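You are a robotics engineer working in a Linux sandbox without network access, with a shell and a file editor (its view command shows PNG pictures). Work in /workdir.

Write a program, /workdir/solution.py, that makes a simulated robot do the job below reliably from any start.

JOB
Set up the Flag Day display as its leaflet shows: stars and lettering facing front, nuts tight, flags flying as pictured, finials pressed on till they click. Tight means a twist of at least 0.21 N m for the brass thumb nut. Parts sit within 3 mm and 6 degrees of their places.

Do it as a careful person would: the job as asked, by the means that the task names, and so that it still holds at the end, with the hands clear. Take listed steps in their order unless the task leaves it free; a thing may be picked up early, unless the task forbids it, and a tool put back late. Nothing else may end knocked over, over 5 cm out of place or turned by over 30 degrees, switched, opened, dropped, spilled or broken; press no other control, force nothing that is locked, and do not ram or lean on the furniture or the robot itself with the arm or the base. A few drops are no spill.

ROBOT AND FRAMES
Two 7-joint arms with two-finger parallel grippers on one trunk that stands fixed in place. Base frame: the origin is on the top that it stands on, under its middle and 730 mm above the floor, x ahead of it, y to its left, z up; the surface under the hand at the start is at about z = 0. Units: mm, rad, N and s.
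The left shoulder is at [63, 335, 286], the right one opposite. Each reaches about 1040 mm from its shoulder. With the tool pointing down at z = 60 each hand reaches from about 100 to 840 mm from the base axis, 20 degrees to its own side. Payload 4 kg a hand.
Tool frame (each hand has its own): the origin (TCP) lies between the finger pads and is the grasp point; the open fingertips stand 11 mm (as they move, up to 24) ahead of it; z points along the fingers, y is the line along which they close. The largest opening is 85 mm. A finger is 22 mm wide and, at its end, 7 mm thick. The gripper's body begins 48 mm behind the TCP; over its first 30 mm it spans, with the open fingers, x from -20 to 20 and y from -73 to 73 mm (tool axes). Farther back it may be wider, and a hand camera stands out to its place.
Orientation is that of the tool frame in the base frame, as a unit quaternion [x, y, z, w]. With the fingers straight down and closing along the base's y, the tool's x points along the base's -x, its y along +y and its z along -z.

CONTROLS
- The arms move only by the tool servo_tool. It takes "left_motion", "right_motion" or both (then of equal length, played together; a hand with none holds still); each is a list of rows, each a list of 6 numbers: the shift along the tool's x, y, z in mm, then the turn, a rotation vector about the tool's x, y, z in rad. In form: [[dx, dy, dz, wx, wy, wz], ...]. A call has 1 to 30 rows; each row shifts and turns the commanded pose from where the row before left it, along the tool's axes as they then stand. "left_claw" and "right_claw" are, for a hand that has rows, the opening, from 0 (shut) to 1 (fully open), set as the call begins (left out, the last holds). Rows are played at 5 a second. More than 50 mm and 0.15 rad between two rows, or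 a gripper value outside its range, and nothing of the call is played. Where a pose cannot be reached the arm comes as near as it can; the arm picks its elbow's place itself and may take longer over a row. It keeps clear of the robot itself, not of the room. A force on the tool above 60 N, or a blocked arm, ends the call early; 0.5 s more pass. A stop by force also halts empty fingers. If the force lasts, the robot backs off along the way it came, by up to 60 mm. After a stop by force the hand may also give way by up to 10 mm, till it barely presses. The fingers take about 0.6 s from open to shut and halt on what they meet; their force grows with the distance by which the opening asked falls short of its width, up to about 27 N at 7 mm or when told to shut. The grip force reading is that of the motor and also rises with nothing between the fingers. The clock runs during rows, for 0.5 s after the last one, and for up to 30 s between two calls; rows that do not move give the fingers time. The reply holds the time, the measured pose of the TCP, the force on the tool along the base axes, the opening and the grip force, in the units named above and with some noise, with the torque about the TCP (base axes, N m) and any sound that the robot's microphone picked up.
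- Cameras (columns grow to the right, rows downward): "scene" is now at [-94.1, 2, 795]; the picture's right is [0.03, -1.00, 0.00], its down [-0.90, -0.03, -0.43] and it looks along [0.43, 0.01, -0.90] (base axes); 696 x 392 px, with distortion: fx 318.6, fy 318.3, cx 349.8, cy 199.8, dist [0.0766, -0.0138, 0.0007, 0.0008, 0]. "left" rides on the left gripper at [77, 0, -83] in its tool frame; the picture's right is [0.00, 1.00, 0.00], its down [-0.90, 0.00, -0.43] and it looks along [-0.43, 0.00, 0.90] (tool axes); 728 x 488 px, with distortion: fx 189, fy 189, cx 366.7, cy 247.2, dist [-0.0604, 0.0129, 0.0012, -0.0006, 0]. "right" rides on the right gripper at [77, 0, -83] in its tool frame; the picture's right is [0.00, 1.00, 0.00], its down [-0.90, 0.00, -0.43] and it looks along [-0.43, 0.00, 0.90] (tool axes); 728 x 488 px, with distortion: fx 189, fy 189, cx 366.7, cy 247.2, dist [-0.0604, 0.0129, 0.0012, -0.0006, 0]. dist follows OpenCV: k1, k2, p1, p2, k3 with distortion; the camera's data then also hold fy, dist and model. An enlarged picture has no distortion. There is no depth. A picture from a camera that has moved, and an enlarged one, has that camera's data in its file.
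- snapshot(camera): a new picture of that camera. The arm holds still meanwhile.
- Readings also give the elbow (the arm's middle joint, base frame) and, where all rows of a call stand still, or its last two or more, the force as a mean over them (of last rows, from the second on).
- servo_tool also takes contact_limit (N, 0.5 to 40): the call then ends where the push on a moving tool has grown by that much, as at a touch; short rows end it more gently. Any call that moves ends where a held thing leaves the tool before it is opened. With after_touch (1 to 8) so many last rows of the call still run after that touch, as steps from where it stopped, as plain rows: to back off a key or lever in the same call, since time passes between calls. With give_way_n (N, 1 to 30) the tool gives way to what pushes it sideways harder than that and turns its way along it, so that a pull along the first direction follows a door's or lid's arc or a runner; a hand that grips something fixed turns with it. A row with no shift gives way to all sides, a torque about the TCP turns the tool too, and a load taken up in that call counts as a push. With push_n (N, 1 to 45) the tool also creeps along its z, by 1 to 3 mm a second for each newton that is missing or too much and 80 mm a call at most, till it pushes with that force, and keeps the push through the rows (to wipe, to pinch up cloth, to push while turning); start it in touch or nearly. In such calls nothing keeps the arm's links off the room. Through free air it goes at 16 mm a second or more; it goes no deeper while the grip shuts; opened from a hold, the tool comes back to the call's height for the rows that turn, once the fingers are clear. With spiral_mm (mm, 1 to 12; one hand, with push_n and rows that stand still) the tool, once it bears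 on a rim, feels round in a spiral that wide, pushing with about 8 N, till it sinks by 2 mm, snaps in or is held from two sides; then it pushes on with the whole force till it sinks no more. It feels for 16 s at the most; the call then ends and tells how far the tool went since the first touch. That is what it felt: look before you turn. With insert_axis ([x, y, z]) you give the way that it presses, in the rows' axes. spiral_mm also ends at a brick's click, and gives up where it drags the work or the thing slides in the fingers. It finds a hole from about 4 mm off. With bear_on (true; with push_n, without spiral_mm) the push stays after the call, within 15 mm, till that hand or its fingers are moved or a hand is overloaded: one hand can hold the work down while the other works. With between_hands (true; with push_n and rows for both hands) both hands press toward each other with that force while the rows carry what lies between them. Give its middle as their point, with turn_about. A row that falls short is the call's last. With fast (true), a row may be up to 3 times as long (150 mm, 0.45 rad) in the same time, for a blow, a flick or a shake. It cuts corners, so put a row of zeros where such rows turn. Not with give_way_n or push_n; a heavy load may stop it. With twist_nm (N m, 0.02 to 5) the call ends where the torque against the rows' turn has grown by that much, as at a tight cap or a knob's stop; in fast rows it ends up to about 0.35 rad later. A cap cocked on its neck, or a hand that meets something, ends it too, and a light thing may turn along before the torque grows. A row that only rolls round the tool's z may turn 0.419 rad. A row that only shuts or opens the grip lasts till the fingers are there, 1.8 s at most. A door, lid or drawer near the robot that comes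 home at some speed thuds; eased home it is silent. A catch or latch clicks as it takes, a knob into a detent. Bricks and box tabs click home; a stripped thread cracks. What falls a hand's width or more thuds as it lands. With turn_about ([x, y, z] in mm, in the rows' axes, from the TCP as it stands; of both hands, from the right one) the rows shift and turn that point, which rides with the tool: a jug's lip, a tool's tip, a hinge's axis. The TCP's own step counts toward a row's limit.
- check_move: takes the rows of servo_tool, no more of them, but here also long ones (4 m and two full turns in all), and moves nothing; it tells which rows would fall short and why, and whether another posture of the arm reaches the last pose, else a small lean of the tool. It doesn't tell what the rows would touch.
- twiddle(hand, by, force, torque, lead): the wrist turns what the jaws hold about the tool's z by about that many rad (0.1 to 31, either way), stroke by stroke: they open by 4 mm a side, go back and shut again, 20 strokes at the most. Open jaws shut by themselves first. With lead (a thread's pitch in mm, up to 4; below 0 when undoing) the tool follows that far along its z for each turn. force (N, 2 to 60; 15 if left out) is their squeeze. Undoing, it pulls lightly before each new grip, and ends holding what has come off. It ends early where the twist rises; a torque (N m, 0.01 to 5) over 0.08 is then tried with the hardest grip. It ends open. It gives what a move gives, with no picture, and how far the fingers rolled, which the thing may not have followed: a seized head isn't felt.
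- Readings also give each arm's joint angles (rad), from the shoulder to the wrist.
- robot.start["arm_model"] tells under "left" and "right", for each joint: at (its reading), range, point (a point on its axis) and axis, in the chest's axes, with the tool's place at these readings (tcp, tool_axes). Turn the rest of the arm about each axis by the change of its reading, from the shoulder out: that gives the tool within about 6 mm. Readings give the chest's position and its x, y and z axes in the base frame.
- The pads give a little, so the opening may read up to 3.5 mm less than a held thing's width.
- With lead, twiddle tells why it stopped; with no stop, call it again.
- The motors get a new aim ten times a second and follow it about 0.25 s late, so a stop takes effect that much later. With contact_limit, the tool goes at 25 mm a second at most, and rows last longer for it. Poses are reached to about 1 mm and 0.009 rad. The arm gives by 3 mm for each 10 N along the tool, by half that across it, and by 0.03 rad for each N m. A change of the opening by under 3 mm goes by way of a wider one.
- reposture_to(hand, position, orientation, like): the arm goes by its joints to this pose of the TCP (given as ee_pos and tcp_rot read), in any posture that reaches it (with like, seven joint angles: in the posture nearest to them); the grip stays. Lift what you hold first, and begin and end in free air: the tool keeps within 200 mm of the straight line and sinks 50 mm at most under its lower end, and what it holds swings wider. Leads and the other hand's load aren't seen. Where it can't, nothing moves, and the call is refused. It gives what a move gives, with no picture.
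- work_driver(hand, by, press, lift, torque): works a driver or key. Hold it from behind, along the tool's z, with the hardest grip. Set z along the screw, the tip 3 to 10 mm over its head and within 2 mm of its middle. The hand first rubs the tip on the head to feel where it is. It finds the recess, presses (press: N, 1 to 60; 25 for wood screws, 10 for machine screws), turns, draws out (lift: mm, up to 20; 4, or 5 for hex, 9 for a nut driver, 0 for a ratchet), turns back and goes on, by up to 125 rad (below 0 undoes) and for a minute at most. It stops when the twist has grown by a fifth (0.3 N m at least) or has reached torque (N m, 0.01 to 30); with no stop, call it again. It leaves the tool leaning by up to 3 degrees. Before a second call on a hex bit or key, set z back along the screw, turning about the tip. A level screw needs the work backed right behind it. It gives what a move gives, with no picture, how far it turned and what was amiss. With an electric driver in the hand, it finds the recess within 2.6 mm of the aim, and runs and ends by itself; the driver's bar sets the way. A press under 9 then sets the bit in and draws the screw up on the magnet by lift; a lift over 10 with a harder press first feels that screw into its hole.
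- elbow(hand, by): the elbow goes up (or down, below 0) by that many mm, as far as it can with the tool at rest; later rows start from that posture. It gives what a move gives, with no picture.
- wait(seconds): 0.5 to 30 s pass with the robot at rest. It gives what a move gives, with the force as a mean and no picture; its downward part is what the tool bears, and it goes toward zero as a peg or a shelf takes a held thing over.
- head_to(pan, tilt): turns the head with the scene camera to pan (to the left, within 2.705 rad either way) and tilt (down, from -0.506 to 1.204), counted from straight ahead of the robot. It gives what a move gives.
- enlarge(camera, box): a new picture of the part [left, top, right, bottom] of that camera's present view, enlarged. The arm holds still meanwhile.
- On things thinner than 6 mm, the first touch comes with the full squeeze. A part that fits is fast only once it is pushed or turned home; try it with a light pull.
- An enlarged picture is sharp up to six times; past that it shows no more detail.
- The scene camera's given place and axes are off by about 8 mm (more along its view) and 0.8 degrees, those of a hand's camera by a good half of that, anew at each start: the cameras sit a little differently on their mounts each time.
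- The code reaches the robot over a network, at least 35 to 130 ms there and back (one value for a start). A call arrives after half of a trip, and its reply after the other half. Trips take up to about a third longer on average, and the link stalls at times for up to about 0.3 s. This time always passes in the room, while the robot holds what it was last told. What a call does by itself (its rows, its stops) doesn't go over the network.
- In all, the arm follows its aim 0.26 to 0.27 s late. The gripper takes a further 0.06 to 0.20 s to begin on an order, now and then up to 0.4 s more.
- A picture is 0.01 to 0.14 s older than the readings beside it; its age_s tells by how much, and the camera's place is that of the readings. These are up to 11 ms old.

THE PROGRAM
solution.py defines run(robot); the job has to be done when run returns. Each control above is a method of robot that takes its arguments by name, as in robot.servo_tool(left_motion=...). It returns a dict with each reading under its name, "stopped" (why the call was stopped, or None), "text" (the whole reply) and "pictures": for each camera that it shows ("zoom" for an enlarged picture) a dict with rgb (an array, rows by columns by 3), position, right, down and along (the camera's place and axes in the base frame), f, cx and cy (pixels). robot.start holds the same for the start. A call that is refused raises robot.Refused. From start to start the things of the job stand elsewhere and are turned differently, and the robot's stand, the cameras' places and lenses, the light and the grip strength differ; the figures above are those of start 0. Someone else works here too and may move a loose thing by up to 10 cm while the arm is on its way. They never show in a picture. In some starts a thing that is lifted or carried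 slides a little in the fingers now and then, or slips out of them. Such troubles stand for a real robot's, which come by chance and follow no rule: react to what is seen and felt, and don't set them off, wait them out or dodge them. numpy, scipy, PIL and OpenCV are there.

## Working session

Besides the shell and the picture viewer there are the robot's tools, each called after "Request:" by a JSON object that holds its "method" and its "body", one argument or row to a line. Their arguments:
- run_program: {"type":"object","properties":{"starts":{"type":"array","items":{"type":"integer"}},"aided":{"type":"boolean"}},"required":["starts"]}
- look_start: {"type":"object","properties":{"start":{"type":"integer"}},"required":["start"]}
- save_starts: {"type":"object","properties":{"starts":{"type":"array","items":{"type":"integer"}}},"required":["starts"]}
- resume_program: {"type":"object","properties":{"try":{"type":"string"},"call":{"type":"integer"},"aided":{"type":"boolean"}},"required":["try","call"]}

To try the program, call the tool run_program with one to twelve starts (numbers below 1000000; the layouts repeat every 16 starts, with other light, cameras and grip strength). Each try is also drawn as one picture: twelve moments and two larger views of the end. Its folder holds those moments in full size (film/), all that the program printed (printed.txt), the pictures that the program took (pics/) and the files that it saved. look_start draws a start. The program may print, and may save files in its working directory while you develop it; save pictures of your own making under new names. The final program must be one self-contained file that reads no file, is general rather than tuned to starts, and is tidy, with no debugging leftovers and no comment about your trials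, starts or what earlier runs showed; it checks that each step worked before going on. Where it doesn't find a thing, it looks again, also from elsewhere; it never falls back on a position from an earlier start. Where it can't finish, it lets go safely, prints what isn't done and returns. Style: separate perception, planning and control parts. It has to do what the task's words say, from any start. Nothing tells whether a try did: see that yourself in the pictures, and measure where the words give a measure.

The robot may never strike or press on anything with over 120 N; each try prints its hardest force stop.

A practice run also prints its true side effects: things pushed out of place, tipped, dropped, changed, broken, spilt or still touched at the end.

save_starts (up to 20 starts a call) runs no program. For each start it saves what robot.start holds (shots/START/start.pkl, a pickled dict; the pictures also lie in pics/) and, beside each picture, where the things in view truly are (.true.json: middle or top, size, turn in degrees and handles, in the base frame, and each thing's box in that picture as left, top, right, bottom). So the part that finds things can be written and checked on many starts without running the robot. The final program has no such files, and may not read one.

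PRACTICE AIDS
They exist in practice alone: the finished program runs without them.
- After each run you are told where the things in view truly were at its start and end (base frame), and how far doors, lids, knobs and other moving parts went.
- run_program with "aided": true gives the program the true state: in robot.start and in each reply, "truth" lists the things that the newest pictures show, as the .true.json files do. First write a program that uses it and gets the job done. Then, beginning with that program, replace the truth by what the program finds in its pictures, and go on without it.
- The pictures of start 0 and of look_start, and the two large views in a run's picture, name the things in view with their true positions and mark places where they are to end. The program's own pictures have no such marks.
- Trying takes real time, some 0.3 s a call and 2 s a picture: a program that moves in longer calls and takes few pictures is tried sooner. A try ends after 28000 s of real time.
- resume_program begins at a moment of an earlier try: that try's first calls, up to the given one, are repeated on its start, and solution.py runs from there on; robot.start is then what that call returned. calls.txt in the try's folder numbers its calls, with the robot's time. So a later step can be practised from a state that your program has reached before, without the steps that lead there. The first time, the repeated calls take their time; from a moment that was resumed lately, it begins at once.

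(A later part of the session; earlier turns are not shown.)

```bash
cd /workdir; sed -n 1,330p src/b_perception.py
```

```text
# ======================================================================================
# Perception
# ======================================================================================

def ramp(value, off, on):
    return np.clip((value - off) / (on - off), 0, 1)


# Colour classes, from the logarithms of red/green, blue/green and brightness relative to the table's wood.
COLOURS = {
    "gold": lambda r, b, light: ramp(b + np.minimum(r, 0) - np.clip(light, 0, 0.2), -0.33, -0.55) * ramp(np.abs(r - 0.15), 0.55, 0.35),
    "red": lambda r, b, light: ramp(r, 0.35, 0.65),
    "blue": lambda r, b, light: ramp(b, 0.4, 0.6) * ramp(r, 0.2, 0.05) * ramp(light, 0.1, -0.2),
    "iron": lambda r, b, light: ramp(b, 0.05, 0.18) * ramp(b, 0.6, 0.45) * ramp(np.abs(r + 0.15), 0.35, 0.2)
    * ramp(light, -0.2, -0.45),
    "white": lambda r, b, light: ramp(b - r, 0.06, 0.2) * ramp(b, 0.5, 0.38) * ramp(light, -0.7, -0.45)
    * ramp(r, -0.45, -0.3),
}


class View:
    """A picture as a pinhole camera sees it, with that camera's pose."""

    def __init__(self, picture, pose):
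        self.rgb, self.pose = np.ascontiguousarray(picture["rgb"]), pose
        self.f, self.centre = picture["f"], np.array([picture["cx"], picture["cy"]])
        if "dist" in picture:
            lens = np.array([[self.f, 0, picture["cx"]], [0, picture["fy"], picture["cy"]], [0, 0, 1]])
            flat = np.array([[self.f, 0, picture["cx"]], [0, self.f, picture["cy"]], [0, 0, 1]])
            self.rgb = cv2.undistort(self.rgb, lens, np.asarray(picture["dist"], float), None, flat)
        self.size = np.array(self.rgb.shape[1::-1])
        self.smooth = cv2.GaussianBlur(self.rgb.astype(np.float32), (0, 0), 0.8)
        self.wood = None        # the table's colour in this camera
        self.tool = None        # the tool's pose, for a hand camera
        self.screens = []       # boxes that hide what lies behind them
        self._classes = {}

    @property
    def eye(self):
        return self.pose[:3, 3]

    def pinhole(self, local):
        return local[..., :2] / np.maximum(local[..., 2:], 1.0) * self.f + self.centre

    def project(self, points):
        return self.pinhole(carry(inverse(self.pose), points))

    def depth(self, points):
        return carry(inverse(self.pose), points)[..., 2]

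    def ground(self, pixel, z):
        """The point at height z that the pixel shows."""
        ray = self.pose[:3, :3] @ np.append((np.asarray(pixel) - self.centre) / self.f, 1.0)
        return self.eye + ray * (z - self.eye[2]) / min(ray[2], -1e-3)

    def within(self, pixels, border=3):
        return ((pixels >= border) & (pixels < self.size - 1 - border)).all(axis=-1)

    def shows(self, points):
        shown = self.within(self.project(points)) & (self.depth(points) > 10)
        for box in self.screens:
            shown &= ~box.hides(self.eye, points)
        return shown

    def tints(self):
        logs = np.log((self.smooth + 3) / (self.wood + 3)).astype(np.float32)
        return logs[..., 0] - logs[..., 1], logs[..., 2] - logs[..., 1], logs[..., 1]

    def likeness(self, colour):
        if colour not in self._classes:
            self._classes[colour] = COLOURS[colour](*self.tints()).astype(np.float32)
        return self._classes[colour]

    def evidence(self, colour):
        """+1 where a pixel has the colour, -1 where it has not, 0 where the view is blocked."""
        signed = 2 * self.likeness(colour) - 1
        for box in self.screens:
            if self.depth(box.corners()).min() > 5:
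                paint(signed, [self.project(box.corners())], 0.0)
        return signed


def sample(image, pixels):
    pixels = np.asarray(pixels, np.float32)
    grid = pixels.reshape(-1, pixels.shape[-2], 2)
    values = cv2.remap(image, grid, None, cv2.INTER_LINEAR, borderMode=cv2.BORDER_CONSTANT)
    return values.reshape(pixels.shape[:-1] + image.shape[2:])


def paint(image, pixel_sets, value):
    for pixels in pixel_sets:
        hull = cv2.convexHull(np.clip(pixels * 8, -3e5, 3e5).round().astype(np.int32))
        cv2.fillConvexPoly(image, hull, value, shift=3)
    return image


def wood_colour(view):
    """The table's colour: the median of the wood-like pixels in front of the robot."""
    points = np.array(list(product(range(120, 560, 8), range(-350, 350, 8), [0])), float)
    colours = sample(view.smooth, view.project(points[view.shows(points)])) + 1
    red, blue = np.log(colours[:, 0] / colours[:, 1]), np.log(colours[:, 2] / colours[:, 1])
    warmth = np.where((colours[:, 1] > 45) & (red < 0.6), red - blue, 0.0)
    typical = np.percentile(warmth, 75)
    return np.median(colours[np.abs(warmth - typical) < 0.08], axis=0)


# ---- Fitting a shape's edges to pictures ----

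def walk(corners, pixels, spacing):
    """Points and directions along a closed polygon, about that many pixels apart."""
    lengths = np.minimum(np.linalg.norm(np.roll(pixels, -1, axis=0) - pixels, axis=1), 1500.0)
    ends = np.cumsum(lengths)
    marks = np.linspace(0, ends[-1], max(20, int(ends[-1] / spacing)), endpoint=False) + 0.01 * ends[-1]
    marks %= ends[-1] + 1e-9
    side = np.minimum(np.searchsorted(ends, marks), len(ends) - 1)
    steps = (np.roll(corners, -1, axis=0) - corners)[side]
    share = 1 - (ends[side] - marks) / (lengths[side] + 1e-9)
    return corners[side] + steps * np.clip(share, 0, 1)[:, None], unit(steps)


OUTLINE, HOLE, CREASE = range(3)
STRONG = 12     # a step in colour that counts as an edge whatever the colours are


def visible_edges(shape, local, view):
    """Points on the shape's edges in its own frame, their outward directions in the picture, and their kinds.
    local is the shape's pose in the camera's frame."""
    def pixels_of(points):
        return view.pinhole(carry(local, points))

    def dots(loop, kind):
        points, along = walk(loop, pixels_of(loop), 5.0)
        tangent = unit(pixels_of(points + 0.05 * along) - pixels_of(points))
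        winding = np.sign(cv2.contourArea(pixels_of(loop).astype(np.float32), oriented=True))
        normals = winding * np.c_[tangent[:, 1], -tangent[:, 0]]
        keep = (kind == HOLE) | ((sample(cover, pixels_of(points) + 2.5 * normals) < 60) == (kind == OUTLINE))
        return points[keep], normals[keep], np.full(keep.sum(), kind)

    def facing(rim):
        return unit(np.cross(rim[1] - rim[0], rim[2] - rim[1])) @ unit(inverse(local)[:3, 3] - rim[0])

    loops = [piece[cv2.convexHull(pixels_of(piece).astype(np.float32), returnPoints=False).ravel()] for piece in shape.pieces]
    cover = paint(np.zeros(view.size[::-1], np.uint8), [pixels_of(loop) for loop in loops], 255)
    found = [dots(loop, OUTLINE) for loop in loops] + [dots(rim, HOLE) for rim in shape.holes if facing(rim) > 0.6]
    found += [dots(rim, CREASE) for rim in shape.creases if facing(rim) > 0.2]
    points, normals, kinds = (np.concatenate(column) for column in zip(*found))
    shown = view.shows(carry(view.pose @ local, points))
    return points[shown], normals[shown], kinds[shown]


def find_edges(view, colour, pixels, normals, kinds, reach, fringe):
    """For each pixel, how far along its normal the picture's edge lies, and whether there is one.
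    Colours are judged fringe pixels to either side of the edge, since shiny things mirror their background near it."""
    offsets, kinds = np.arange(-reach - 3, reach + 3.01, 0.5), kinds[:, None]
    line = pixels[:, None] + offsets[None, :, None] * normals[:, None]
    across = np.c_[-normals[:, 1], normals[:, 0]][:, None]
    profile = sum(sample(view.smooth, line + k * across) for k in (-1.2, 0, 1.2)) / 3
    inside, outside = (sample(view.likeness(colour), line[:, 6:-6] + k * normals[:, None]) for k in (-fringe, fringe))
    change = profile[:, 4:] - profile[:, :-4]
    slope = np.where(kinds == HOLE, np.maximum(change.sum(axis=2), 0) / np.sqrt(3), np.linalg.norm(change, axis=2))
    middle = slope[:, 4:-4]
    peak = (middle >= slope[:, 3:-5]) & (middle >= slope[:, 5:-3]) & (middle > 4)
    fitting = np.choose(kinds, [(0.1 + inside) * (1.15 - outside), 1 / (1 + profile[:, :-12].mean(axis=2) / 15), 0.5 + inside])
    score = peak * np.sqrt(middle) * fitting * np.exp(-0.5 * (offsets[6:-6] / (0.8 * reach)) ** 2)
    rows, best = np.arange(len(pixels)), score.argmax(axis=1)
    before, at, after = (slope[rows, best + 4 + k] for k in (-2, 0, 2))
    fine = np.clip(0.5 * (before - after) / np.minimum(before - 2 * at + after, -1e-6), -0.5, 0.5)
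    sure = (kinds != OUTLINE) | (inside > 0.2) | (middle > STRONG)
    return offsets[6:-6][best] + fine, (sure & (score > 0))[rows, best]


def swung(pose, axes, turns):
    """The pose, turned in several ways about the x and y of the axes."""
    moves = np.tile(np.eye(4), (len(turns), 1, 1))
    moves[:, :3, :3] = Rotation.from_rotvec(np.c_[turns, np.zeros(len(turns))]).as_matrix()
    return axes @ moves @ inverse(axes) @ pose


def edge_scores(shape, view, guess, poses):
    """For each of these poses near the guess, how well the shape's edges lie on those of the picture, from 0 to 1."""
    points, normals, _ = visible_edges(shape, inverse(view.pose) @ guess, view)
    if len(points) < 8:
        return np.zeros(len(poses))
    pixels = view.project(carry_each(poses, points))
    across = normals * max(1.0, 0.25 * view.f / np.median(view.depth(carry(guess, points))))
    along = across[:, ::-1] * (-1, 1)
    steps, slants = (np.linalg.norm(sample(view.smooth, pixels + way) - sample(view.smooth, pixels - way), axis=2) for way in (across, along))
    strength = np.maximum(steps - slants, 0) * view.within(pixels, 6)
    weights = 1 / (3 + (normals @ normals.T > 0.85).sum(axis=1))      # a long straight edge tells no more than a short one
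    return strength / (strength + 8) @ weights / weights.sum()


def disc(radius, pitch):
    spots = np.array(list(product(np.arange(-radius, radius + 1e-6, pitch), repeat=2)))
    return spots[np.linalg.norm(spots, axis=1) <= radius]


@dataclass(eq=False)
class Fit:
    values: np.ndarray          # the fitted parameters
    spread: np.ndarray          # their standard errors
    count: int = 0              # the number of points on the visible outline that the pictures confirm
    total: int = 0              # the number of all its points
    weakest: float = 0.0        # the confirmed share of its least confirmed side
    pose: np.ndarray = None

    @property
    def support(self):
        return self.count / max(self.total, 1)

    @property
    def score(self):
        return 2 * self.count - self.total

    def holds(self, support=0.6, weakest=0.0):
        return self.support >= support and self.weakest >= weakest and self.count >= 15


def weakest_side(normals, confirmed):
    """The least share of confirmed points among the four sides of an outline."""
    angles = np.arctan2(normals[:, 1], normals[:, 0])
    sides = np.round((angles - np.angle(np.exp(4j * angles).sum()) / 4) / (np.pi / 2)).astype(int) % 4
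    return min((confirmed[sides == side].mean() for side in range(4) if np.sum(sides == side) >= 3), default=0.0)


@dataclass(eq=False)
class Edges:
    """A shape's visible edge points and where one picture shows them."""
    view: View
    points: np.ndarray
    normals: np.ndarray
    kinds: np.ndarray
    seen_at: np.ndarray
    found: np.ndarray
    tolerance: np.ndarray

    def misses(self, local):
        return ((self.view.pinhole(carry(local, self.points)) - self.seen_at) * self.normals).sum(axis=1)


def match_edges(shape, local, view, reach):
    points, normals, kinds = visible_edges(shape, local, view)
    if not len(points):
        return None
    placed = carry(local, points)
    pixels, per_mm = view.pinhole(placed), view.f / np.median(placed[:, 2])
    span = int(np.clip(max(reach, 0.7) * per_mm, 3, 70))
    offset, found = find_edges(view, shape.colour, pixels, normals, kinds, span, max(3.0, 0.9 * per_mm))
    return Edges(view, points, normals, kinds, pixels + offset[:, None] * normals, found, np.full(len(points), span / 6))


def align(shape, views, local_pose, sigma, reach):
    """Finds the parameters for which the shape's edges meet those of the pictures.
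    local_pose(values, view) is the shape's pose in the camera's frame; sigma is each parameter's prior spread, and
    reach is how many mm the edges may be off at first."""
    def gather(name):
        return np.concatenate([getattr(edges, name) for edges in matches])

    def misses(trial):
        return np.concatenate([edges.misses(local_pose(trial, edges.view)) for edges in matches])

    sigma = np.asarray(sigma, float)
    free, values = np.flatnonzero(sigma), np.zeros(len(sigma))
    for share in (1.0, 1.0, 0.5, 0.25, 0.0, 0.0, 0.0):
        matches = [edges for view in views if (edges := match_edges(shape, local_pose(values, view), view, share * reach))]
        if not matches or gather("found").sum() < 8:
            return Fit(values, sigma)
        found, tolerance, on_outline = gather("found"), gather("tolerance"), gather("kinds") == OUTLINE
        errors = misses(values)
        slopes = [(misses(values + 1e-4 * sigma * np.eye(len(sigma))[k]) - errors) / 1e-4 for k in free]
        slopes, swell = np.transpose(slopes + [0.5 * on_outline]), 0.0      # blur makes a whole outline swell or shrink
        for loosen in (4, 2, 1, 1, 1):
            weights = found / (1 + (errors / (loosen * tolerance)) ** 2) / (2 * tolerance) ** 2
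            normal = slopes.T @ (slopes * weights[:, None]) + np.eye(len(free) + 1)
            step = -np.linalg.solve(normal, slopes.T @ (weights * errors) + np.append(values[free] / sigma[free], swell))
            values[free] += step[:-1] * sigma[free]
            errors, swell = errors + slopes @ step, swell + step[-1]
    spread = sigma.copy()
    spread[free] *= np.sqrt(np.diag(np.linalg.inv(normal)))[:-1]
    confirmed = (found & (np.abs(errors) < 3 * tolerance))[on_outline]
    return Fit(values, spread, int(confirmed.sum()), len(confirmed), weakest_side(gather("normals")[on_outline], confirmed))


def fit_pose(shape, views, guess, axes, sigma, reach):
    """Refines a pose by shifts along and turns about the given axes."""
    rest = inverse(axes) @ guess
    fit = align(shape, views, lambda values, view: inverse(view.pose) @ axes @ nudge(values) @ rest, sigma, reach)
    fit.pose = axes @ nudge(fit.values) @ rest
    return fit


def fit_on_table(shape, views, guess, reach):
    spin = 0.3 if shape.period or guess[2, 2] < 0.9 else 0.0
    return fit_pose(shape, views, guess, frame(guess[:3, 3]), (30, 30, 0, 0, 0, spin), reach)


def grip_axes(view, part, pads):
    """Axes at the middle of the pads: y along the closing line, z along the part's (or its x, if it is held by its top and bottom)."""
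    closing = view.tool[:3, 1]
    along = part[:3, 2] if abs(closing @ part[:3, 2]) < 0.7 else part[:3, 0]
    return from_axes(pads, (np.cross(closing, along), closing, along))


def fit_held(shape, view, guess, pads, slide, pivot, reach=6):
    """A part between the fingers, which may have slid along its own z and pivoted about the pads by about that much."""
    sigma = (2, 0.7, slide, 0.01, pivot, 0.2 if shape is NUT else 0.005)
    return fit_pose(shape, [view], guess, grip_axes(view, guess, pads), sigma, reach)


def colour_breaks(view, poses):
    """For a staff in each of these poses, the greatest step in colour along the middle of its lower end (if that shows)."""
    near_rim = STAFF_RADIUS * unit(carry(inverse(poses[0]), view.eye) * (1, 1, 0)) + 1.5 * Z
    ends = carry_each(poses, near_rim[None])
    rays = unit(ends - view.eye)
    line = ends + np.arange(1.0, 16, 0.5)[:, None] * unit(np.cross(rays, np.cross(poses[:, None, :3, 2], rays)))
    shown = view.shows(line.reshape(-1, 3)).reshape(len(poses), -1)
    steps = np.linalg.norm(np.diff(sample(view.smooth, view.project(line)), axis=1), axis=2)
    return np.where(shown[:, 5], (steps[:, :-4] * np.logical_and.accumulate(shown, axis=1)[:, 5:]).max(axis=1), np.inf)


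def locate_held_staff(shape, view, guess, pads, swing=35.0):
    """A staff between the fingers, by its lower end, which may have swung that far and must not be mistaken for the rim
    of a hole behind it."""
    axes, length = frame(pads, view.tool[:3, :3]), np.linalg.norm(guess[:3, 3] - pads)
    asides, swings = np.arange(-2.4, 2.5, 0.4), np.arange(-swing, swing, 0.35)
    poses = swung(guess, axes, np.array(list(product(asides, swings))) / length).reshape(len(asides), -1, 4, 4)
    tolls = 0.3 * ramp(colour_breaks(view, poses[len(asides) // 2]), 5, 20) + 0.1 * np.tanh(np.abs(swings) / 12)
    scores = edge_scores(shape, view, guess, poses.reshape(-1, 4, 4)) - np.tile(tolls, len(asides))
```

```bash
cd /workdir; sed -n 331,640p src/b_perception.py
```

```text
    start = poses.reshape(-1, 4, 4)[scores.argmax()] if view.shows(guess[None, :3, 3])[0] else guess
    return fit_held(shape, view, start, pads, 0.1, 0.01, 0)


def locate_held_plaque(view, guess, pads):
    """The plaque between the fingers. It is seen edge-on, so only its two ends tell how it has slid and pivoted."""
    axes = grip_axes(view, guess, pads)
    centred = fit_pose(PLAQUE, [view], guess, axes, (0, 0.7, 0, 0.01, 0, 0.005), 2).pose
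    moves = np.array(list(product(np.arange(-14, 14, 0.4), np.arange(-0.3, 0.3, 0.008))))
    poses = swung(centred, axes, np.outer(moves[:, 1], (0, 1)))
    poses[:, :3, 3] += np.outer(moves[:, 0], axes[:3, 2])
    tolls = 0.12 * np.tanh(np.linalg.norm(moves / (12, 0.15), axis=1))
    start = poses[(edge_scores(PLAQUE, view, centred, poses) - tolls).argmax()]
    return fit_pose(PLAQUE, [view], start, axes, (0.5, 0.3, 0.5, 0.005, 0.01, 0.003), 0)


def locate_held(shape, view, guess, pads, slide):
    """A part between the fingers, which may have moved far from the guess, or not at all."""
    def merit(fit):
        return fit.support + 0.2 * fit.weakest + 0.002 * fit.count - 0.2 * angle_between(guess, fit.pose)

    if shape is PLAQUE and abs(view.tool[:3, 1] @ guess[:3, 1]) > 0.7:
        return locate_held_plaque(view, guess, pads)
    axes, extent = frame(pads, view.tool[:3, :3]), np.linalg.norm(carry(guess, shape.points) - pads, axis=1).max()
    firm, fit = fit_held(shape, view, guess, pads, 0.1, 0.02), fit_held(shape, view, guess, pads, slide, 0.06)
    if not (firm.holds(0.75) or fit.holds(0.75)):
        pivots = np.arange(0, 0.9, min(10 / extent, 0.25))
        moves = [nudge((x, 0, z, 0, pivot, 0)) for pivot in {*pivots, *-pivots} for x, z in product((0, -8, 8), (0, 8))]
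        fit = max((fit_held(shape, view, axes @ move @ inverse(axes) @ guess, pads, slide, 0.06) for move in moves), key=merit)
    near = abs((inverse(guess) @ fit.pose)[2, 3]) < 1.8 and guess[:3, 2] @ fit.pose[:3, 2] > np.cos(0.06)
    return firm if firm.support > fit.support - (0.1 if near or shape is FINIAL else 0.03) else fit


def locate_seated(shape, view, seat):
    """A part that should be in its seat, but may stand higher or askew."""
    spin = 0.2 * (shape is NUT)
    home = fit_pose(shape, [view], seat, seat, (0.6, 0.6, 0.5, 0.01, 0.01, spin), 1.5)
    fit = fit_pose(shape, [view], seat, seat, (0.6, 0.6, 5, 0.02, 0.08 if shape is PLAQUE else 0.02, spin), 6)
    return home if home.holds(fit.support - 0.03, fit.weakest - 0.2) else fit


def fit_mount(views, mount, foot):
    """The camera's true place on the hand and the foot's pose, from pictures of the foot taken from several sides."""
    def local_pose(values, view):
        return inverse(view.tool @ mount @ nudge(values[6:])) @ foot @ nudge(values)

    fit = align(FOOT, views, local_pose, (30, 30, 0, 0, 0, 0.2, 10, 10, 10, 0.03, 0.03, 0.03), 14)
    fit.pose = foot @ nudge(fit.values)
    return fit, mount @ nudge(fit.values[6:])


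# ---- Finding things whose place is not known ----

def match_outline(view, signed, shape, pose):
    """Slides the shape's outline over the evidence near that pose.
    Returns the best pose, how many pixels it explains, and how well it is filled and set off from its surroundings."""
    for _ in range(2):
        outlines = [view.project(carry(pose, piece)) for piece in shape.pieces]
        low, high = np.vstack(outlines).min(axis=0), np.vstack(outlines).max(axis=0)
        zoom, rim, slack = 72 / (high - low).max(), 6, 34
        size = np.ceil((high - low) * zoom).astype(int) + 2 * rim + 1
        body = paint(np.zeros(size[::-1], np.float32), [(points - low) * zoom + rim for points in outlines], 1.0)
        halo = cv2.dilate(body, np.ones((2 * rim + 1,) * 2)) - cv2.dilate(body, np.ones((5, 5)))
        warp = np.c_[zoom * np.eye(2), rim + slack - zoom * low]
        patch = cv2.warpAffine(signed, warp, tuple(int(n) for n in size + 2 * slack))
        filled, around = (cv2.matchTemplate(patch, kernel / max(kernel.sum(), 1), cv2.TM_CCORR) for kernel in (body, halo))
        row, column = np.unravel_index((filled - 0.5 * around).argmax(), filled.shape)
        middle = carry(pose, shape.middle)
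        moved = view.ground(view.project(middle) + (np.array([column, row]) - slack) / zoom, middle[2])
        pose = shift(*(moved - middle)) @ pose
    return pose, filled[row, column] * body.sum() / zoom ** 2, filled[row, column], -around[row, column]


def find_on_table(view, ways, allowed=lambda point: True):
    """All things that the view shows lying on the table in one of these ways, which are (shape, rest) pairs of one colour.
    Returns (shape, fit) pairs."""
    colour, found = ways[0][0].colour, []
    signed = view.evidence(colour)
    if colour == "white":
        signed = cv2.morphologyEx(signed, cv2.MORPH_CLOSE, np.ones((5, 5)))
    for _ in range(2):
        count, labels, stats, centres = cv2.connectedComponentsWithStats((signed > 0.2).astype(np.uint8))
        known = len(found)
        for blob in sorted(range(1, count), key=lambda k: -stats[k, cv2.CC_STAT_AREA])[:25]:
            trials = [(shape, *match_outline(view, signed, shape, pose)) for shape, rest in ways
                      for pose in guesses_for(view, shape, rest, centres[blob], stats[blob, cv2.CC_STAT_AREA], allowed)]
            trials = [trial for trial in trials if trial[3] > 0.25 and trial[4] > 0.25]
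            for shape, pose, *_ in sorted(trials, key=lambda trial: -trial[2] * (1 + trial[4]))[:2]:
                fit = fit_on_table(shape, [view], pose, 8 if shape.period else 3)
                if fit.holds(0.5):
                    found.append((shape, fit))
                    paint(signed, [view.project(carry(fit.pose, 1.1 * piece)) for piece in shape.pieces], -0.3)
                    break
        if len(found) == known:
            break
    return found


def guesses_for(view, shape, rest, pixel, area, allowed):
    """Poses in which the shape, resting that way, would give a blob of about that area at that pixel."""
    middle = carry(rest, shape.middle)
    spot = view.ground(pixel, middle[2])
    if area < 12 or not allowed(spot):
        return
    period = shape.period if abs(rest[2, 2]) > 0.9 else 2 * np.pi
    for yaw in np.arange(0, period + 1e-3 * (period == 0), 12 * DEG):
        pose = on_table(spot[0], spot[1], yaw) @ shift(-middle[0], -middle[1]) @ rest
        if view.depth(carry(pose, shape.points)).min() > 20:
            full = cv2.contourArea(cv2.convexHull(view.project(carry(pose, shape.points)).astype(np.float32)))
            if 0.3 < area / max(full, 1) < 3:
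                yield pose


def locate_loose(shape, views, guess, stands):
    """How a part near that pose lies, from views of two sides: on the table in any way, or else propped up on something.
    stands are boxes that it may stick in. Returns what shows of it, and the fit."""
    def near(point):
        return np.linalg.norm((point - carry(guess, shape.middle))[:2]) < 25 + shape.reach / 2

    def variants(view, pose):
        middle = carry(pose, shape.middle)
        return [(view, pose), (view, frame(middle) @ turn(np.pi * Z) @ frame(-middle) @ pose)][:1 + (abs(pose[2, 2]) < 0.9)]

    def propped(view, pose, height):
        middle = carry(pose, shape.middle)
        raised = view.ground(view.project(middle), middle[2] + height)
        return fit_pose(shape, views, frame(raised - middle) @ pose, frame(raised), (10, 10, 10, 0.3, 0.3, 0.3), 3 + shape.reach / 8)

    starts = [(shape, views[0], guess)] + [(outline, *variant) for view, way in product(views, ways_to_lie(shape))
                                           for outline, fit in find_on_table(view, [way], near) for variant in variants(view, fit.pose)]
    for view in views:
        view.screens += stands
    outline, flat = max(((outline, fit_on_table(outline, views, pose, 3)) for outline, _, pose in starts), key=lambda pair: pair[1].score)
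    if flat.holds(0.9):
        return outline, flat
    free = max((propped(view, pose, height) for (_, view, pose), height in product(starts, (0, 8, 16, 32))), key=lambda fit: fit.score)
    return (shape, free) if free.support > flat.support + 0.08 else (outline, flat)


def vote(views, colour, inside, outside, xs, ys):
    """For each shift (x, y) of two point sets, how well the first has the colour and the second has not."""
    grid = np.stack(np.meshgrid(xs, ys, [0.0], indexing="ij"), axis=-1)[:, :, 0]
    score = np.zeros(grid.shape[:2])
    for view in views:
        signed = view.evidence(colour)
        for points, sign in ((inside, 1), (outside, -1)):
            for point in points:
                score += sign * sample(signed, view.project(grid + point)) / len(points)
    return score / (2 * len(views))


def find_leaflets(view):
    """The poses of the leaflets that lean at the back of the table."""
    lean, found = turn(-LEAFLET_LEAN * X), []
    along, up = np.linspace(-0.95, 0.95, 10) * LEAFLET_HALF, np.linspace(10, 90, 5)
    inside, outside = ([(x, 0, gap) for x in along] + [(side * (LEAFLET_HALF - gap), 0, z) for side in (-1, 1) for z in up]
                       for gap in (6, -9))
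    xs, ys, yaws = np.arange(300, 760, 5.0), np.arange(-600, 1100, 8.0), np.arange(-114, -65, 3) * DEG
    scores = np.array([vote([view], "white", carry(turn(yaw * Z) @ lean, inside), carry(turn(yaw * Z) @ lean, outside), xs, ys)
                       for yaw in yaws])
    while scores.max() > 0.45:
        k, i, j = np.unravel_index(scores.argmax(), scores.shape)
        found.append(on_table(xs[i], ys[j], yaws[k]))
        scores[:, :, np.abs(ys - ys[j]) < 2 * LEAFLET_HALF] = 0
    return found


def find_table_edge(views, ys):
    """The y, among those given, at which the wood gives way to the wall on its right; None if that does not show."""
    xs, counts = np.arange(0, 640, 6.0), 0
    sides = [np.array(list(product(xs, ys + aside, [0.0]))) for aside in (-14, -5, 5, 14)]
    for view in views:
        shown = np.all([view.shows(points) for points in sides], axis=0).reshape(len(xs), -1)
        far, wall, wood, near = (sample(view.tints()[1], view.project(points.reshape(len(xs), -1, 3))) for points in sides)
        step = np.minimum(far, wall + 0.04) - np.maximum(near, wood - 0.04)
        counts += (shown & (step > 0.07) & (np.abs(near) < 0.15)).sum(axis=0)
    return ys[counts.argmax()] if counts.max() > 50 else None


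def staff_votes(views, colour, xs, ys):
    """For each spot (x, y), how much it looks as if a staff of that colour stood there in the rack."""
    heights = np.linspace(RACK_TOP + 5, RACK_FLOOR + STAFF_LENGTH[colour] - 5, 14)
    bare = heights[heights < RACK_FLOOR + STAFF_LENGTH[colour] - BANNER_DROP - BANNER_HEIGHT]
    votes = 0
    for view in views:
        beside = 11 * unit(np.cross(Z, (xs.mean(), ys.mean(), 0) - view.eye))
        flanks = [z * Z + side * beside for z in bare for side in (-1, 1)]
        votes = votes + vote([view], colour, [z * Z for z in heights], flanks, xs, ys) / len(views)
    return votes.astype(np.float32)


def find_rack(views, xs, ys):
    """The pose of the rack, found by the staffs that stand in it."""
    maps = {colour: staff_votes(views, colour, xs, ys) for colour in STAFF_LENGTH}
    cells = np.stack(np.meshgrid(np.arange(len(ys)), np.arange(len(xs))), axis=-1)
    best, rack = -1.0, None
    for yaw in np.arange(-150, -30, 0.5) * DEG:
        offsets = [carry(turn(yaw * Z), (0, -k * RACK_PITCH, 0))[1::-1] / (xs[1] - xs[0]) for k in range(len(RACK_ORDER))]
        total = sum(np.maximum(sample(maps[colour], cells + offset), 0) for colour, offset in zip(RACK_ORDER, offsets))
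        i, j = np.unravel_index(total.argmax(), total.shape)
        if total[i, j] > best:
            best, rack = total[i, j], on_table(xs[i], ys[j], yaw)
    return rack


def filled_slots(views, rack):
    """The numbers of the rack's slots in which a flag stands."""
    spots, near = carry(rack, np.outer(np.arange(len(RACK_ORDER)), -RACK_PITCH * Y)), np.arange(-3.0, 3.1)
    return [k for k, (x, y, _) in enumerate(spots) if staff_votes(views, RACK_ORDER[k], x + near, y + near).max() > 0.3]


def fit_staff(shape, view, guess, pivot, lean):
    """A staff that stands in a hole, by its top. It may have swayed about that height, and leans by lean besides."""
    length, sways = STAFF_LENGTH[shape.colour], disc(10, 0.3)
    poses = swung(guess, guess @ shift(z=pivot), sways / (length - pivot))
    start = poses[(edge_scores(shape, view, guess, poses) - 0.0015 * (sways ** 2).sum(axis=1)).argmax()]
    return fit_pose(shape, [view], start, start @ shift(z=length), (0.6, 0.6, 0, lean, lean, 0), 0)


def fit_mounted_staff(shape, view, guess):
    """A staff that should be home in its socket, where it can lean a little."""
    axes = guess @ shift(z=SOCKET_DEPTH / 2)
    fit = fit_pose(shape, [view], guess, axes, (0.4, 0.4, 3, 0.02, 0.02, 0), 6)
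    return fit if abs(fit.values[2]) > 2 + 2.5 * fit.spread[2] else fit_pose(shape, [view], guess, axes, (0.4, 0.4, 0, 0.02, 0.02, 0), 6)


def fit_crowned_staff(shape, view, guess):
    """A mounted staff by the finial on it, which tells better how it leans. Returns the fits of both."""
    seat = finial_seat(shape.colour)
    finial = fit_pose(FINIAL, [view], guess @ seat, guess @ shift(z=SOCKET_DEPTH / 2), (0.3, 0.3, 0, 0.02, 0.02, 0), 7)
    axes = finial.pose @ shift(z=FINIAL_HEIGHT / 2)
    return fit_pose(shape, [view], finial.pose @ inverse(seat), axes, (0.1, 0.1, 0, 0.005, 0.005, 0), 2), finial


# ---- Which way round things are ----

def brightness_at(views, points):
    """The median brightness at the points, in the views that show them; None if none does."""
    values = [sample(view.smooth, view.project(points))[view.shows(points)].mean(axis=1) for view in views]
    values = np.concatenate(values)
    return np.median(values) if len(values) else None


def face_by_holes(shape, views, pose):
    """The pose or its half turn, whichever puts the shape's holes on dark spots; None if that is not clear."""
    spots = np.array([rim.mean(axis=0) for rim in shape.holes])
    spots = spots[np.abs(spots[:, 1]) > 5]
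    options = [pose, pose @ turn(np.pi * Z)]
    light = [brightness_at(views, carry(option, spots)) for option in options]
    if None in light or min(light) > 0.65 * max(light):
        return None
    return options[int(np.argmin(light))]


def face_by_lettering(views, pose):
    """The plaque's pose or its half turn, whichever has the lettering on the front; None if no face is in sight."""
    face = np.array(list(product(np.linspace(-45, 45, 60), [-3.0], np.linspace(24, 38, 12))))
    options = [pose, pose @ turn(np.pi * Z)]
    sights = [(-option[:3, 1] @ unit(view.eye - option[:3, 3]), k, view) for k, option in enumerate(options)
              for view in views if view.shows(carry(option, face)).mean() > 0.6]
    facing, k, view = max(sights, key=lambda sight: sight[0], default=(0, 0, None))
    if facing < 0.2:
        return None
    points = carry(options[k], face)
    light = sample(view.tints()[2], view.project(points))[view.shows(points)]
    inked = np.percentile(light, 85) - np.percentile(light, 10) > 0.15
    return options[k if inked else 1 - k]


def face_by_stars(views, pose):
    """Of the four poses that give the plaque this outline, the one that has its red stars where they belong; None if none shows."""
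    def redness(option):
        seen = [[sample(view.likeness("red"), view.project(carry(option, star))).mean() for star in stars] for view in views
                if option[:3, 1] @ unit(option[:3, 3] - view.eye) > 0.2]
        return max((min(both) for both in seen), default=0.0)

    stars = [np.array(list(product(x + np.linspace(-4, 4, 9), [-3.0], np.linspace(23, 31, 9)))) for x in (-37, 37)]
    best = max((pose @ frame(PLAQUE.middle) @ turn(np.pi * axis) @ frame(-PLAQUE.middle) for axis in (0 * X, X, Y, Z)), key=redness)
    trace("stars", redness(best))
    return best if redness(best) > 0.12 else None


def banner_stripes(shape):
    """Points on the middle lines of a banner's stripes beside and below its canton, and +1 for red, -1 for white."""
    top = STAFF_LENGTH[shape.colour] - BANNER_DROP
    share, stripe = (grid.ravel() for grid in np.meshgrid(np.linspace(0.04, 0.97, 24), np.arange(13)))
    keep = (share > 0.45) | (stripe > 6)
    share, stripe = share[keep], stripe[keep]
    wave = 1.1 * np.sin(3 * np.pi * share + 0.35)
    points = np.c_[STAFF_RADIUS + share * BANNER_LENGTH, wave, top - (stripe + 0.5) * BANNER_HEIGHT / 13]
    return points, 1.0 - 2 * (stripe % 2)


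def find_banner(shape, view, staff):
    """Turns the staff's pose about its axis till the banner's stripes meet those in the picture.
    Returns that pose and how well they agree, from 0 to 1."""
    points, sign = banner_stripes(shape)
    redness, slides = view.tints()[0], np.arange(-2.0, 2.1, 0.5)[:, None, None] * Z

    def agreement(pose):
        shown = view.shows(carry(pose, points))
        seen = sample(redness, view.project(carry(pose, points + slides))) * shown
        seen = (seen - seen.sum(axis=1, keepdims=True) / max(shown.sum(), 1)) * shown
        return (unit(seen) @ unit(sign - sign.mean())).max()

    poses = [staff @ turn(angle * Z) for angle in np.arange(-np.pi, np.pi, 0.5 * DEG)]
    return max(((pose, agreement(pose)) for pose in poses), key=lambda option: option[1])
```

```bash
cd /workdir; sed -n 1,400p src/e_job.py
```

```text
# ======================================================================================
# The job
# ======================================================================================

def around(pose, points, margin):
    """The points as the pose carries them, spread out by the margin."""
    return np.vstack([carry(pose, points) + margin * way for way in np.vstack([np.eye(3), -np.eye(3)])])


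def square(centre, half, top=0.0):
    return block((centre[0] - half, centre[0] + half), (centre[1] - half, centre[1] + half), (0, top))


class Workplace:
    """The robot at its table: gets the hands about and keeps what is known of the room up to date."""

    def __init__(self, robot):
        self.link = Link(robot)
        self.head, self.hands = Head(self.link), {side: Hand(self.link, side) for side in ("left", "right")}
        self.hand = None        # the hand that is at work; the other one is parked
        self.searches = 0       # how often a part has gone missing
        columns = [hand.arm.boxes(hand.posture)[0] for hand in self.hands.values()]
        self.room = Room(columns, min(-430.0, self.hands["right"].rightmost() - 12))

    # ---- Getting about ----

    def other(self, hand):
        return self.hands["left" if hand.side == "right" else "right"]

    def obstacles(self, hand=None):
        other = self.other(hand or self.hand)
        return self.room.boxes() + other.arm.boxes(other.posture)

    def travel(self, goal, posture):
        self.hand.travel(goal, posture, self.obstacles())

    def park(self, hand):
        if np.abs(hand.posture - hand.arm.parked)[:6].max() > 0.1:
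            hand.travel(hand.arm.forward(hand.arm.parked[None])[0][0], hand.arm.parked, self.obstacles(hand))

    def take_over(self, hand):
        """Brings that hand into play."""
        if self.hand is not hand:
            if self.hand:
                self.park(self.hand)
            self.hand = hand
        if not hand.calibrated:
            self.calibrate()

    def go_to_view(self, target, span, **wishes):
        """Brings a camera to where it sees the target: the working hand's or, if that cannot and is free, the other's."""
        first, second = self.hand, self.other(self.hand)
        for hand in [first, second] if first.calibrated and second.calibrated and not first.load else [first]:
            bulk, other = hand.bulk() if hand.load else hand_balls(FULL_OPENING), self.other(hand).arm
            tool, posture, cost = best_viewpoint(hand.arm, target, span, bulk, self.room.boxes() + other.boxes(other.parked), **wishes)
            if np.isfinite(cost):
                if hand is second:
                    self.take_over(hand)
                if not hand.load:
                    hand.set_fingers(FULL_OPENING)
                return self.travel(tool, posture)
        raise Setback("no place to look from")

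    # ---- Looking ----

    def look(self, points, screens=()):
        """A view from the working hand that knows what stands in the way."""
        fixed = TRUNK + [leaflet.boxes()[0] for leaflet in self.room.leaflets] + self.room.columns
        return self.hand.look(points, fixed + list(screens))

    def find_foot(self):
        """Finds the foot and the leaflets with the head's camera."""
        for pan in (-0.15, 0.3, -0.6):
            view = self.head.look(pan)
            leaflets = [Thing(LEAFLET, pose) for pose in find_leaflets(view)]
            view.screens = TRUNK + [box for hand in self.hands.values() for box in hand.arm.boxes(hand.posture)]
            view.screens += [leaflet.boxes()[0] for leaflet in leaflets]
            fits = [fit for _, fit in find_on_table(view, [standing(FOOT)], lambda point: 100 < point[0] < 650)]
            if fits and leaflets:
                self.room.foot, self.room.leaflets = Thing(FOOT, max(fits, key=lambda fit: fit.count).pose), leaflets
                return
        raise Setback("the foot is not in sight")

    def calibrate(self):
        """Measures where the hand's camera really sits, and where the foot is, from views around the foot."""
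        hand, foot, views = self.hand, self.room.foot, []
        span = max([260] + [box.corners()[:, 2].max() + 170 for box in boxes_of(self.room.mounted)])
        for offset, azimuth in ((0, -90), (-75, 180), (75, 180), (0, 90)):
            self.go_to_view(foot.pose[:3, 3] + offset * Y, span, azimuth=azimuth * DEG)
            if hand.camera.wood is None:
                hand.look()
            views.append(self.look(around(foot.pose, FOOT.points, 30), boxes_of(self.room.mounted)))
        guesses = [fit.pose for view in views[1:3] for _, fit in find_on_table(view, [standing(FOOT)])] if not self.room.mounted else []
        guess = min(guesses, key=lambda pose: distance(pose, foot.pose), default=foot.pose)
        fit, mount = fit_mount(views, hand.mount, guess)
        for view in views:
            view.pose = view.tool @ mount
        pose = face_by_holes(FOOT, views, fit.pose) if not self.room.mounted else fit.pose
        if not fit.holds(0.6) or pose is None:
            raise Setback("the foot is not clear in the pictures")
        fit, hand.mount = fit_mount(views, mount, pose)
        trace("calibrated", fit.pose, fit)
        hand.calibrated = True
        self.room.move_foot(fit.pose)

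    def refind_display(self):
        """Looks from two sides whether the foot, with what is mounted on it, has been moved, and where to."""
        def refined(pose):
            for view, screens in zip(views, fixed):
                view.screens = screens + [box.moved(pose @ inverse(foot.pose)) for box in boxes_of(self.room.mounted)]
            return fit_on_table(FOOT, views, pose, 6)

        foot, views = self.room.foot, []
        span, asides = (320, (-0.7, 0.7)) if self.hand.load in (PLINTH, ARCH) else (400, (0.0,))    # these block the view ahead
        for azimuth in (-90, 90):
            self.go_to_view(foot.pose[:3, 3], span, azimuth=azimuth * DEG, asides=asides)
            views.append(self.look(square(foot.pose[:3, 3], 230), self.hand.load_boxes()))
        fixed, top = [view.screens for view in views], [foot, *self.room.mounted[:2]][-1]
        raised = (top.shape, shift(z=top.pose[2, 3]))
        found = [fit.pose for view in views for _, fit in find_on_table(view, [raised], lambda point: np.linalg.norm(point - top.pose[:3, 3]) < 170)]
        found = [min((pose, pose @ turn(np.pi * Z)), key=lambda option: angle_between(option, top.pose)) for pose in found]
        fit = max((refined(pose @ inverse(top.pose) @ foot.pose) for pose in [top.pose] + found), key=lambda option: option.score)
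        trace("display", inverse(foot.pose) @ fit.pose, fit, show=(views[0], FOOT, fit.pose))
        if fit.holds(0.7) and np.linalg.norm(carry(fit.pose, FOOT.points) - carry(foot.pose, FOOT.points), axis=1).max() > 2:
            self.room.move_foot(fit.pose)

    def on_free_table(self, point):
        behind = any(y > 0 and abs(x) < LEAFLET_HALF for x, y, _ in (carry(inverse(leaflet.pose), point) for leaflet in self.room.leaflets))
        near = 30 < point[0] < 720 and point[1] < self.room.foot.pose[1, 3] + 500
        return near and not behind and self.room.foot.boxes()[0].gaps(point) > 5

    def note(self, outline, fit, views):
        """Enters a loose part that was seen, or sharpens what is known of it."""
        thing = Thing(PLAQUE if outline is PLAQUE_IN_HOLDER else outline, fit.pose, fit.score, outline)
        if outline is ARCH:
            thing.pose = face_by_holes(ARCH, views, fit.pose)
        elif outline is PLAQUE_IN_HOLDER:
            thing.pose = face_by_lettering(views, fit.pose) if fit.holds(0.85, 0.6) and fit.count > 22 else None
        elif outline is PLAQUE:
            faced = face_by_stars(views, fit.pose)
            thing.pose, thing.face_known = (fit.pose, False) if faced is None else (faced, True)
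        if thing.pose is None:
            return
        same = [known for known in self.room.known(thing.shape) if np.linalg.norm(known.middle() - thing.middle()) < 16]
        if all(known.certainty < thing.certainty for known in same):
            self.room.loose = [known for known in self.room.loose if known not in same] + [thing]
            if outline is PLAQUE_IN_HOLDER:
                self.room.stands[HOLDER] = self.room.known(PLAQUE)[0].pose @ shift(z=-HOLDER_FLOOR)

    def overlook(self, centre, azimuth=None):
        """A view of the table around that spot."""
        self.go_to_view(centre * (1, 1, 0), 330, azimuth=azimuth)
        return self.look(square(centre, 170), boxes_of(self.room.mounted))

    def scan(self, centre):
        """Notes the parts that stand around that spot."""
        view = self.overlook(centre)
        for shapes in ([PLINTH], [ARCH], [NUT, FINIAL], [PLAQUE]):
            for outline, fit in find_on_table(view, [standing(shape) for shape in shapes], self.on_free_table):
                trace("seen", outline.name, fit.pose, fit)
                self.note(outline, fit, [view])

    def examine(self, thing):
        """Looks from two sides how a loose part really lies; forgets it if it is not there."""
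        shape, views = thing.shape, []
        across = unit(thing.pose[:3, 1] * (1, 1, 0) + 0.2 * Y)
        try:
            for side in (across, -across):
                self.go_to_view(thing.middle(), 210 + shape.reach, side=side)
                views.append(self.look(around(thing.pose, shape.points, 25), boxes_of(self.room.mounted)))
        finally:
            self.room.loose.remove(thing)
        outline, fit = locate_loose(shape, views, thing.pose, self.room.stand_boxes())
        trace("examined", outline.name, fit.pose, fit, show=(views[0], outline, fit.pose))
        trace("examined", show=(views[1], outline, fit.pose))
        if fit.holds(0.7):
            self.note(outline, fit, views)

    def scan_rack(self):
        centre, views = self.room.foot.pose[:3, 3] - 270 * Y, []
        for dx in (90, -90):
            self.go_to_view(centre + (dx, 110, 100), 300, azimuth=-90 * DEG)
            views.append(self.look(square(centre, 190, 190), boxes_of(self.room.mounted)))
        rack = find_rack(views, np.arange(60, 620, 2.0), np.arange(centre[1] - 220, centre[1] + 150, 2.0))
        if len(filled_slots(views, rack)) < 3:      # too few staffs to tell where the rack stands
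            rack = self.room.stands.get(RACK)
        if rack is None:
            raise Setback("the rack of flags is not in sight")
        slots = filled_slots(views, rack)
        trace("rack", rack, slots)
        self.room.loose = [thing for thing in self.room.loose if thing.shape not in FLAGS.values()]
        self.room.loose += [Thing(FLAGS[RACK_ORDER[k]], rack @ rack_slot(k)) for k in slots]
        self.room.stands[RACK] = rack
        beyond = RACK.moved(rack).corners()[:, 1].min() - BANNER_LENGTH
        edge = find_table_edge(views, np.arange(beyond - 250, beyond, 2.0))
        trace("edge", edge, beyond)
        self.room.right_limit = min(self.room.right_limit, beyond - 30 if edge is None else edge + 5)

    def spots_from(self, near):
        """Spots that cover the table, from that one outwards."""
        spots = [np.array([x, self.room.foot.pose[1, 3] + dy, 0.0]) for x, dy in product((190, 420), (-220, -20, 180, 380))]
        return [near] + sorted(spots, key=lambda spot: np.linalg.norm(spot - near))

    def survey(self):
        for hand in self.hands.values():
            self.park(hand)
        self.find_foot()
        with suppress(Setback):     # its camera is best measured while the foot is bare
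            self.take_over(self.hands["left"])
        self.take_over(self.hands["right"])
        foot = self.room.foot.pose[:3, 3]
        for dx, dy in ((110, 0), (-130, 0), (-40, 250)):
            self.scan(foot + (dx, dy, 0))
        self.scan_rack()
        for spot in self.spots_from(foot + (-100, 100, 0))[:6]:
            if any(self.room.missing(shape, self.room.things()) for shape in KIT if shape not in FLAGS.values()):
                with suppress(Setback):
                    self.scan(spot)
        for thing in self.room.things():
            trace(thing.shape.name, thing.pose, thing.certainty)

    def look_again(self, shape, near):
        """Looks for a missing part, from ever other sides: near that spot, and everywhere if there is no other one to go on with."""
        def unclaimed(point):
            return self.on_free_table(point) and all(np.linalg.norm((point - thing.middle())[:2]) > 12 for thing in self.room.loose)

        self.searches += 1
        if shape in FLAGS.values():
            return self.scan_rack()
        known, spots = len(self.room.known(shape)), self.spots_from(near)
        itinerary = [(0.0, near), (2.0, near)] + ([] if known else list(product((0.0, 2.0), spots[1:])))
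        for azimuth, spot in itinerary:
            with suppress(Setback):
                found = find_on_table(self.overlook(spot, azimuth + self.searches), ways_to_lie(shape), unclaimed)
                for _, fit in sorted(found, key=lambda pair: -pair[1].score)[:2]:
                    trace("seen", shape.name, fit.pose, fit)
                    self.room.loose.append(Thing(shape, fit.pose))
                    self.examine(self.room.loose[-1])
                    if len(self.room.known(shape)) > known:
                        return

    def sight_flag(self, step, finial=None):
        """Where the flag of that step really is and how its banner flies; None if it, or the finial on it, is not there."""
        flag = Thing(step.shape, sagged(step.goal(), SOCKET_DEPTH / 2))
        banner, normal = flag.boxes()[1], self.room.foot.pose[:3, 1]
        top = carry(flag.pose @ finial_seat(flag.shape.colour), FINIAL.points)
        screens = boxes_of(thing for thing in self.room.mounted if thing not in (step.thing, finial))
        best, needed = None, 0.45
        for attempt in range(3):
            if attempt or not self.hand.sees(np.vstack([banner.corners(), top]), normal):
                azimuth = (None, 90 * DEG, -90 * DEG)[attempt]
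                self.go_to_view(banner.pose[:3, 3], 190 + 40 * attempt, azimuth=azimuth, across=normal, asides=(0.0, -0.8, 0.8))
            view = self.look(np.vstack([around(flag.pose, flag.shape.points, 15), around(np.eye(4), top, 8), banner.corners()]), screens)
            fits = fit_crowned_staff(flag.shape, view, flag.pose) if finial else [fit_mounted_staff(flag.shape, view, flag.pose)]
            pose, agreement = find_banner(flag.shape, view, fits[0].pose)
            trace("flag", *fits, inverse(flag.pose) @ pose, agreement, show=(view, flag.shape, fits[0].pose))
            if all(fit.holds(0.4) for fit in fits) and agreement > needed:
                best, needed = pose, agreement
            if needed > (0.85 if finial else 0.45):
                break
        return best


class Handling:
    """Takes one part, in the working hand, from where it lies to the seat of its step."""

    def __init__(self, place, step):
        self.place, self.room, self.hand = place, place.room, place.hand
        self.step, self.shape = step, step.shape
        self.like = np.eye(4)       # how the part is to be turned in its seat, among the turns that are alike
        self.correction = np.eye(4)     # takes the seat to where the hand's camera sees it
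        self.source = None          # the part as it lay
        self.grip = None            # the grip that was tried on it
        self.taken_at = None        # the tool's pose when it took the part
        self.way_out = Z            # the way the hand came in

    def goal(self):
        return self.correction @ self.step.goal() @ self.like

    def offset(self):
        """Where the held part is, in the frame of its seat."""
        return inverse(self.goal()) @ self.hand.held

    def tool_for(self, offset):
        return self.goal() @ offset @ inverse(self.hand.in_hand)

    # ---- Taking and letting go ----

    def fetch(self, plan):
        hand, thing, grip = self.hand, plan.thing, plan.grip.tool
        hand.set_fingers(self.step.width + self.step.play)
        self.place.travel(plan.pick.hover, plan.pick.posture)
        self.room.loose.remove(thing)
        view = hand.look(around(thing.pose, self.shape.points, 12), boxes_of([self.room.foot] + self.room.mounted) + self.room.stand_boxes())
        if self.shape in FLAGS.values() and upright(thing.pose):
            view.screens += thing.boxes()[1:]
            fit, needed = fit_staff(self.shape, view, plan.pick.part, -150, 0.008), 0.55
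        else:
            fit, needed = fit_on_table(thing.outline or self.shape, [view], plan.pick.part, 8), 0.62
        trace("pick", self.step.name, plan.pick.part, fit, show=(view, self.shape, fit.pose))
        if not fit.holds(needed) or distance(fit.pose, thing.pose) > 8:
            raise Setback(f"the part for the {self.step.name} is not where it was")
        self.room.loose = [other for other in self.room.loose if not thing.overlaps(other)]
        goal, self.way_out = fit.pose @ grip, unit(plan.pick.hover[:3, 3] - (plan.pick.part @ grip)[:3, 3])
        self.grip = plan.grip
        hand.feel_towards(goal, 6.0)
        if distance(hand.tool, goal) > 4:
            raise Setback(f"the fingers met something on their way to the part for the {self.step.name}")
        hand.squeeze()
        if not hand.holds(self.step.width):
            raise Setback(f"the fingers missed the part for the {self.step.name}")
        self.source, self.taken_at = replace(thing, pose=fit.pose), hand.tool
        hand.load, hand.in_hand = self.shape, frame((inverse(hand.tool) @ goal)[:3, 3] * (1, 0, 1)) @ inverse(grip)
        hand.move_by(self.source.way_out(), 10.0)

    def let_go(self):
        self.hand.set_fingers(max(self.step.width, self.hand.opening) + 5)
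        self.hand.load = None
        self.hand.move_by(HOVER * self.way_out)

    def put_back(self):
        """Sets the held part down where it was taken from."""
        back = Handling(self.place, self.step.towards(self.source.pose))
        back.hover()
        if back.step.entry > 1:
            back.enter(np.eye(4), 4.0)
        self.hand.feel_towards(frame(-8 * back.way_out) @ back.tool_for(LEVEL), 4.0, 1.5)
        back.let_go()
        self.room.loose.append(replace(self.source, pose=back.goal()))

    def set_down(self):
        """Lowers the part, as it is held, onto a free spot of the table."""
        hand, bulk = self.hand, self.hand.bulk()
        lowest = (carry(hand.tool, bulk[:, :3])[:, 2] - bulk[:, 3]).min()
        tools = np.array([shift(*(spot - hand.held[:3, 3])[:2], 30 - lowest) @ hand.tool for spot in self.room.free_spots()])
        costs, postures = rate(hand.arm, tools[:, None], bulk, self.place.obstacles())
        if not np.isfinite(costs.min()):
            raise DeadEnd(f"there is no room to set the {self.step.name} down")
        self.place.travel(tools[costs.argmin()], postures[costs.argmin()])
        hand.feel_towards(shift(z=-45) @ hand.aim, 3.0, 2.0)
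        self.way_out = Z
        self.let_go()

    # ---- Measuring ----

    def sight_held_staff(self):
        """Finds the held flag's staff in a close picture of its lower end; if that is not where it was, in a wide one first."""
        def locate(in_hand, margin, swing):
            screens = boxes_of(self.room.mounted) + [Box.spanning((-12, 12), (-6, 6), (-20, 24)).moved(hand.tool)]
            view = self.place.look(around(hand.tool @ in_hand, np.outer((0, 90), Z), margin), screens)
            fit = locate_held_staff(self.shape, view, view.tool @ in_hand, hand.pads, swing)
            trace("staff", inverse(view.tool @ hand.in_hand) @ fit.pose, fit, show=(view, self.shape, fit.pose))
            return view, fit

        hand = self.hand
        sights = [locate(hand.in_hand, 26, 35.0)]
        if not sights[0][1].holds(0.73, 0.33):
            wide, rough = locate(hand.in_hand, 75, 110.0)
            if distance(rough.pose, sights[0][1].pose) > 5:
                sights.append(locate(inverse(wide.tool) @ rough.pose, 26, 8.0))
        return max(sights, key=lambda sight: sight[1].support + sight[1].weakest)

    def measure_grip(self, slide=2.0):
        """Measures how the part sits in the fingers; slide is how far it may have slid along its own z.
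        Returns how far that is from what was thought."""
        hand, shape, before = self.hand, self.shape, self.hand.in_hand
        if not hand.holds(self.step.width):
            raise Setback(f"the {self.step.name} slipped out of the fingers")
        if shape in FLAGS.values():
            view, fit = self.sight_held_staff()
        else:
            view = self.place.look(around(hand.held, shape.points, 12), boxes_of(self.room.mounted))
            fit = locate_held(shape, view, view.tool @ hand.in_hand, hand.pads, slide)
        trace("in hand", inverse(view.tool @ hand.in_hand) @ fit.pose, fit, show=(view, shape, fit.pose))
        if fit.holds(0.5):
            hand.in_hand = inverse(view.tool) @ fit.pose
        return np.linalg.norm(carry(hand.in_hand, shape.points) - carry(before, shape.points), axis=1).max()

    def measure_base(self):
        """Measures the part that this one goes on, in the same pose of the hand. Returns whether it is plainly in its place."""
        if not self.step.base:
            return True
        base, seat = self.step.base.thing, self.step.goal()
        screens = self.hand.load_boxes()
        screens += boxes_of(thing for thing in self.room.mounted if thing is not base and (base.shape is FOOT or thing.shape is not PLINTH))
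        if base.shape in FLAGS.values():
            view = self.place.look(carry(seat, block((-25, 25), (-25, 25), (-60, 30))), screens + base.boxes()[1:])
            fit, play = fit_staff(base.shape, view, base.pose, SOCKET_DEPTH / 2, 0.003), 11.0
        else:
            view = self.place.look(around(base.pose, base.shape.points, 10), screens)
            fit, play = fit_pose(base.shape, [view], base.pose, base.pose, (1, 1, 0, 0, 0, 0.01), 4), 2.2
        trace("base", (inverse(seat) @ fit.pose @ inverse(base.pose) @ seat)[:3, 3], fit, show=(view, base.shape, fit.pose))
        near = distance(fit.pose @ inverse(base.pose) @ seat, seat) < play
        self.correction = fit.pose @ inverse(base.pose) if near and fit.holds(0.5) else np.eye(4)
        return near and fit.holds(0.65)

    def hover(self, tried=None):
        """Brings the held part over its seat, and measures both there."""
```

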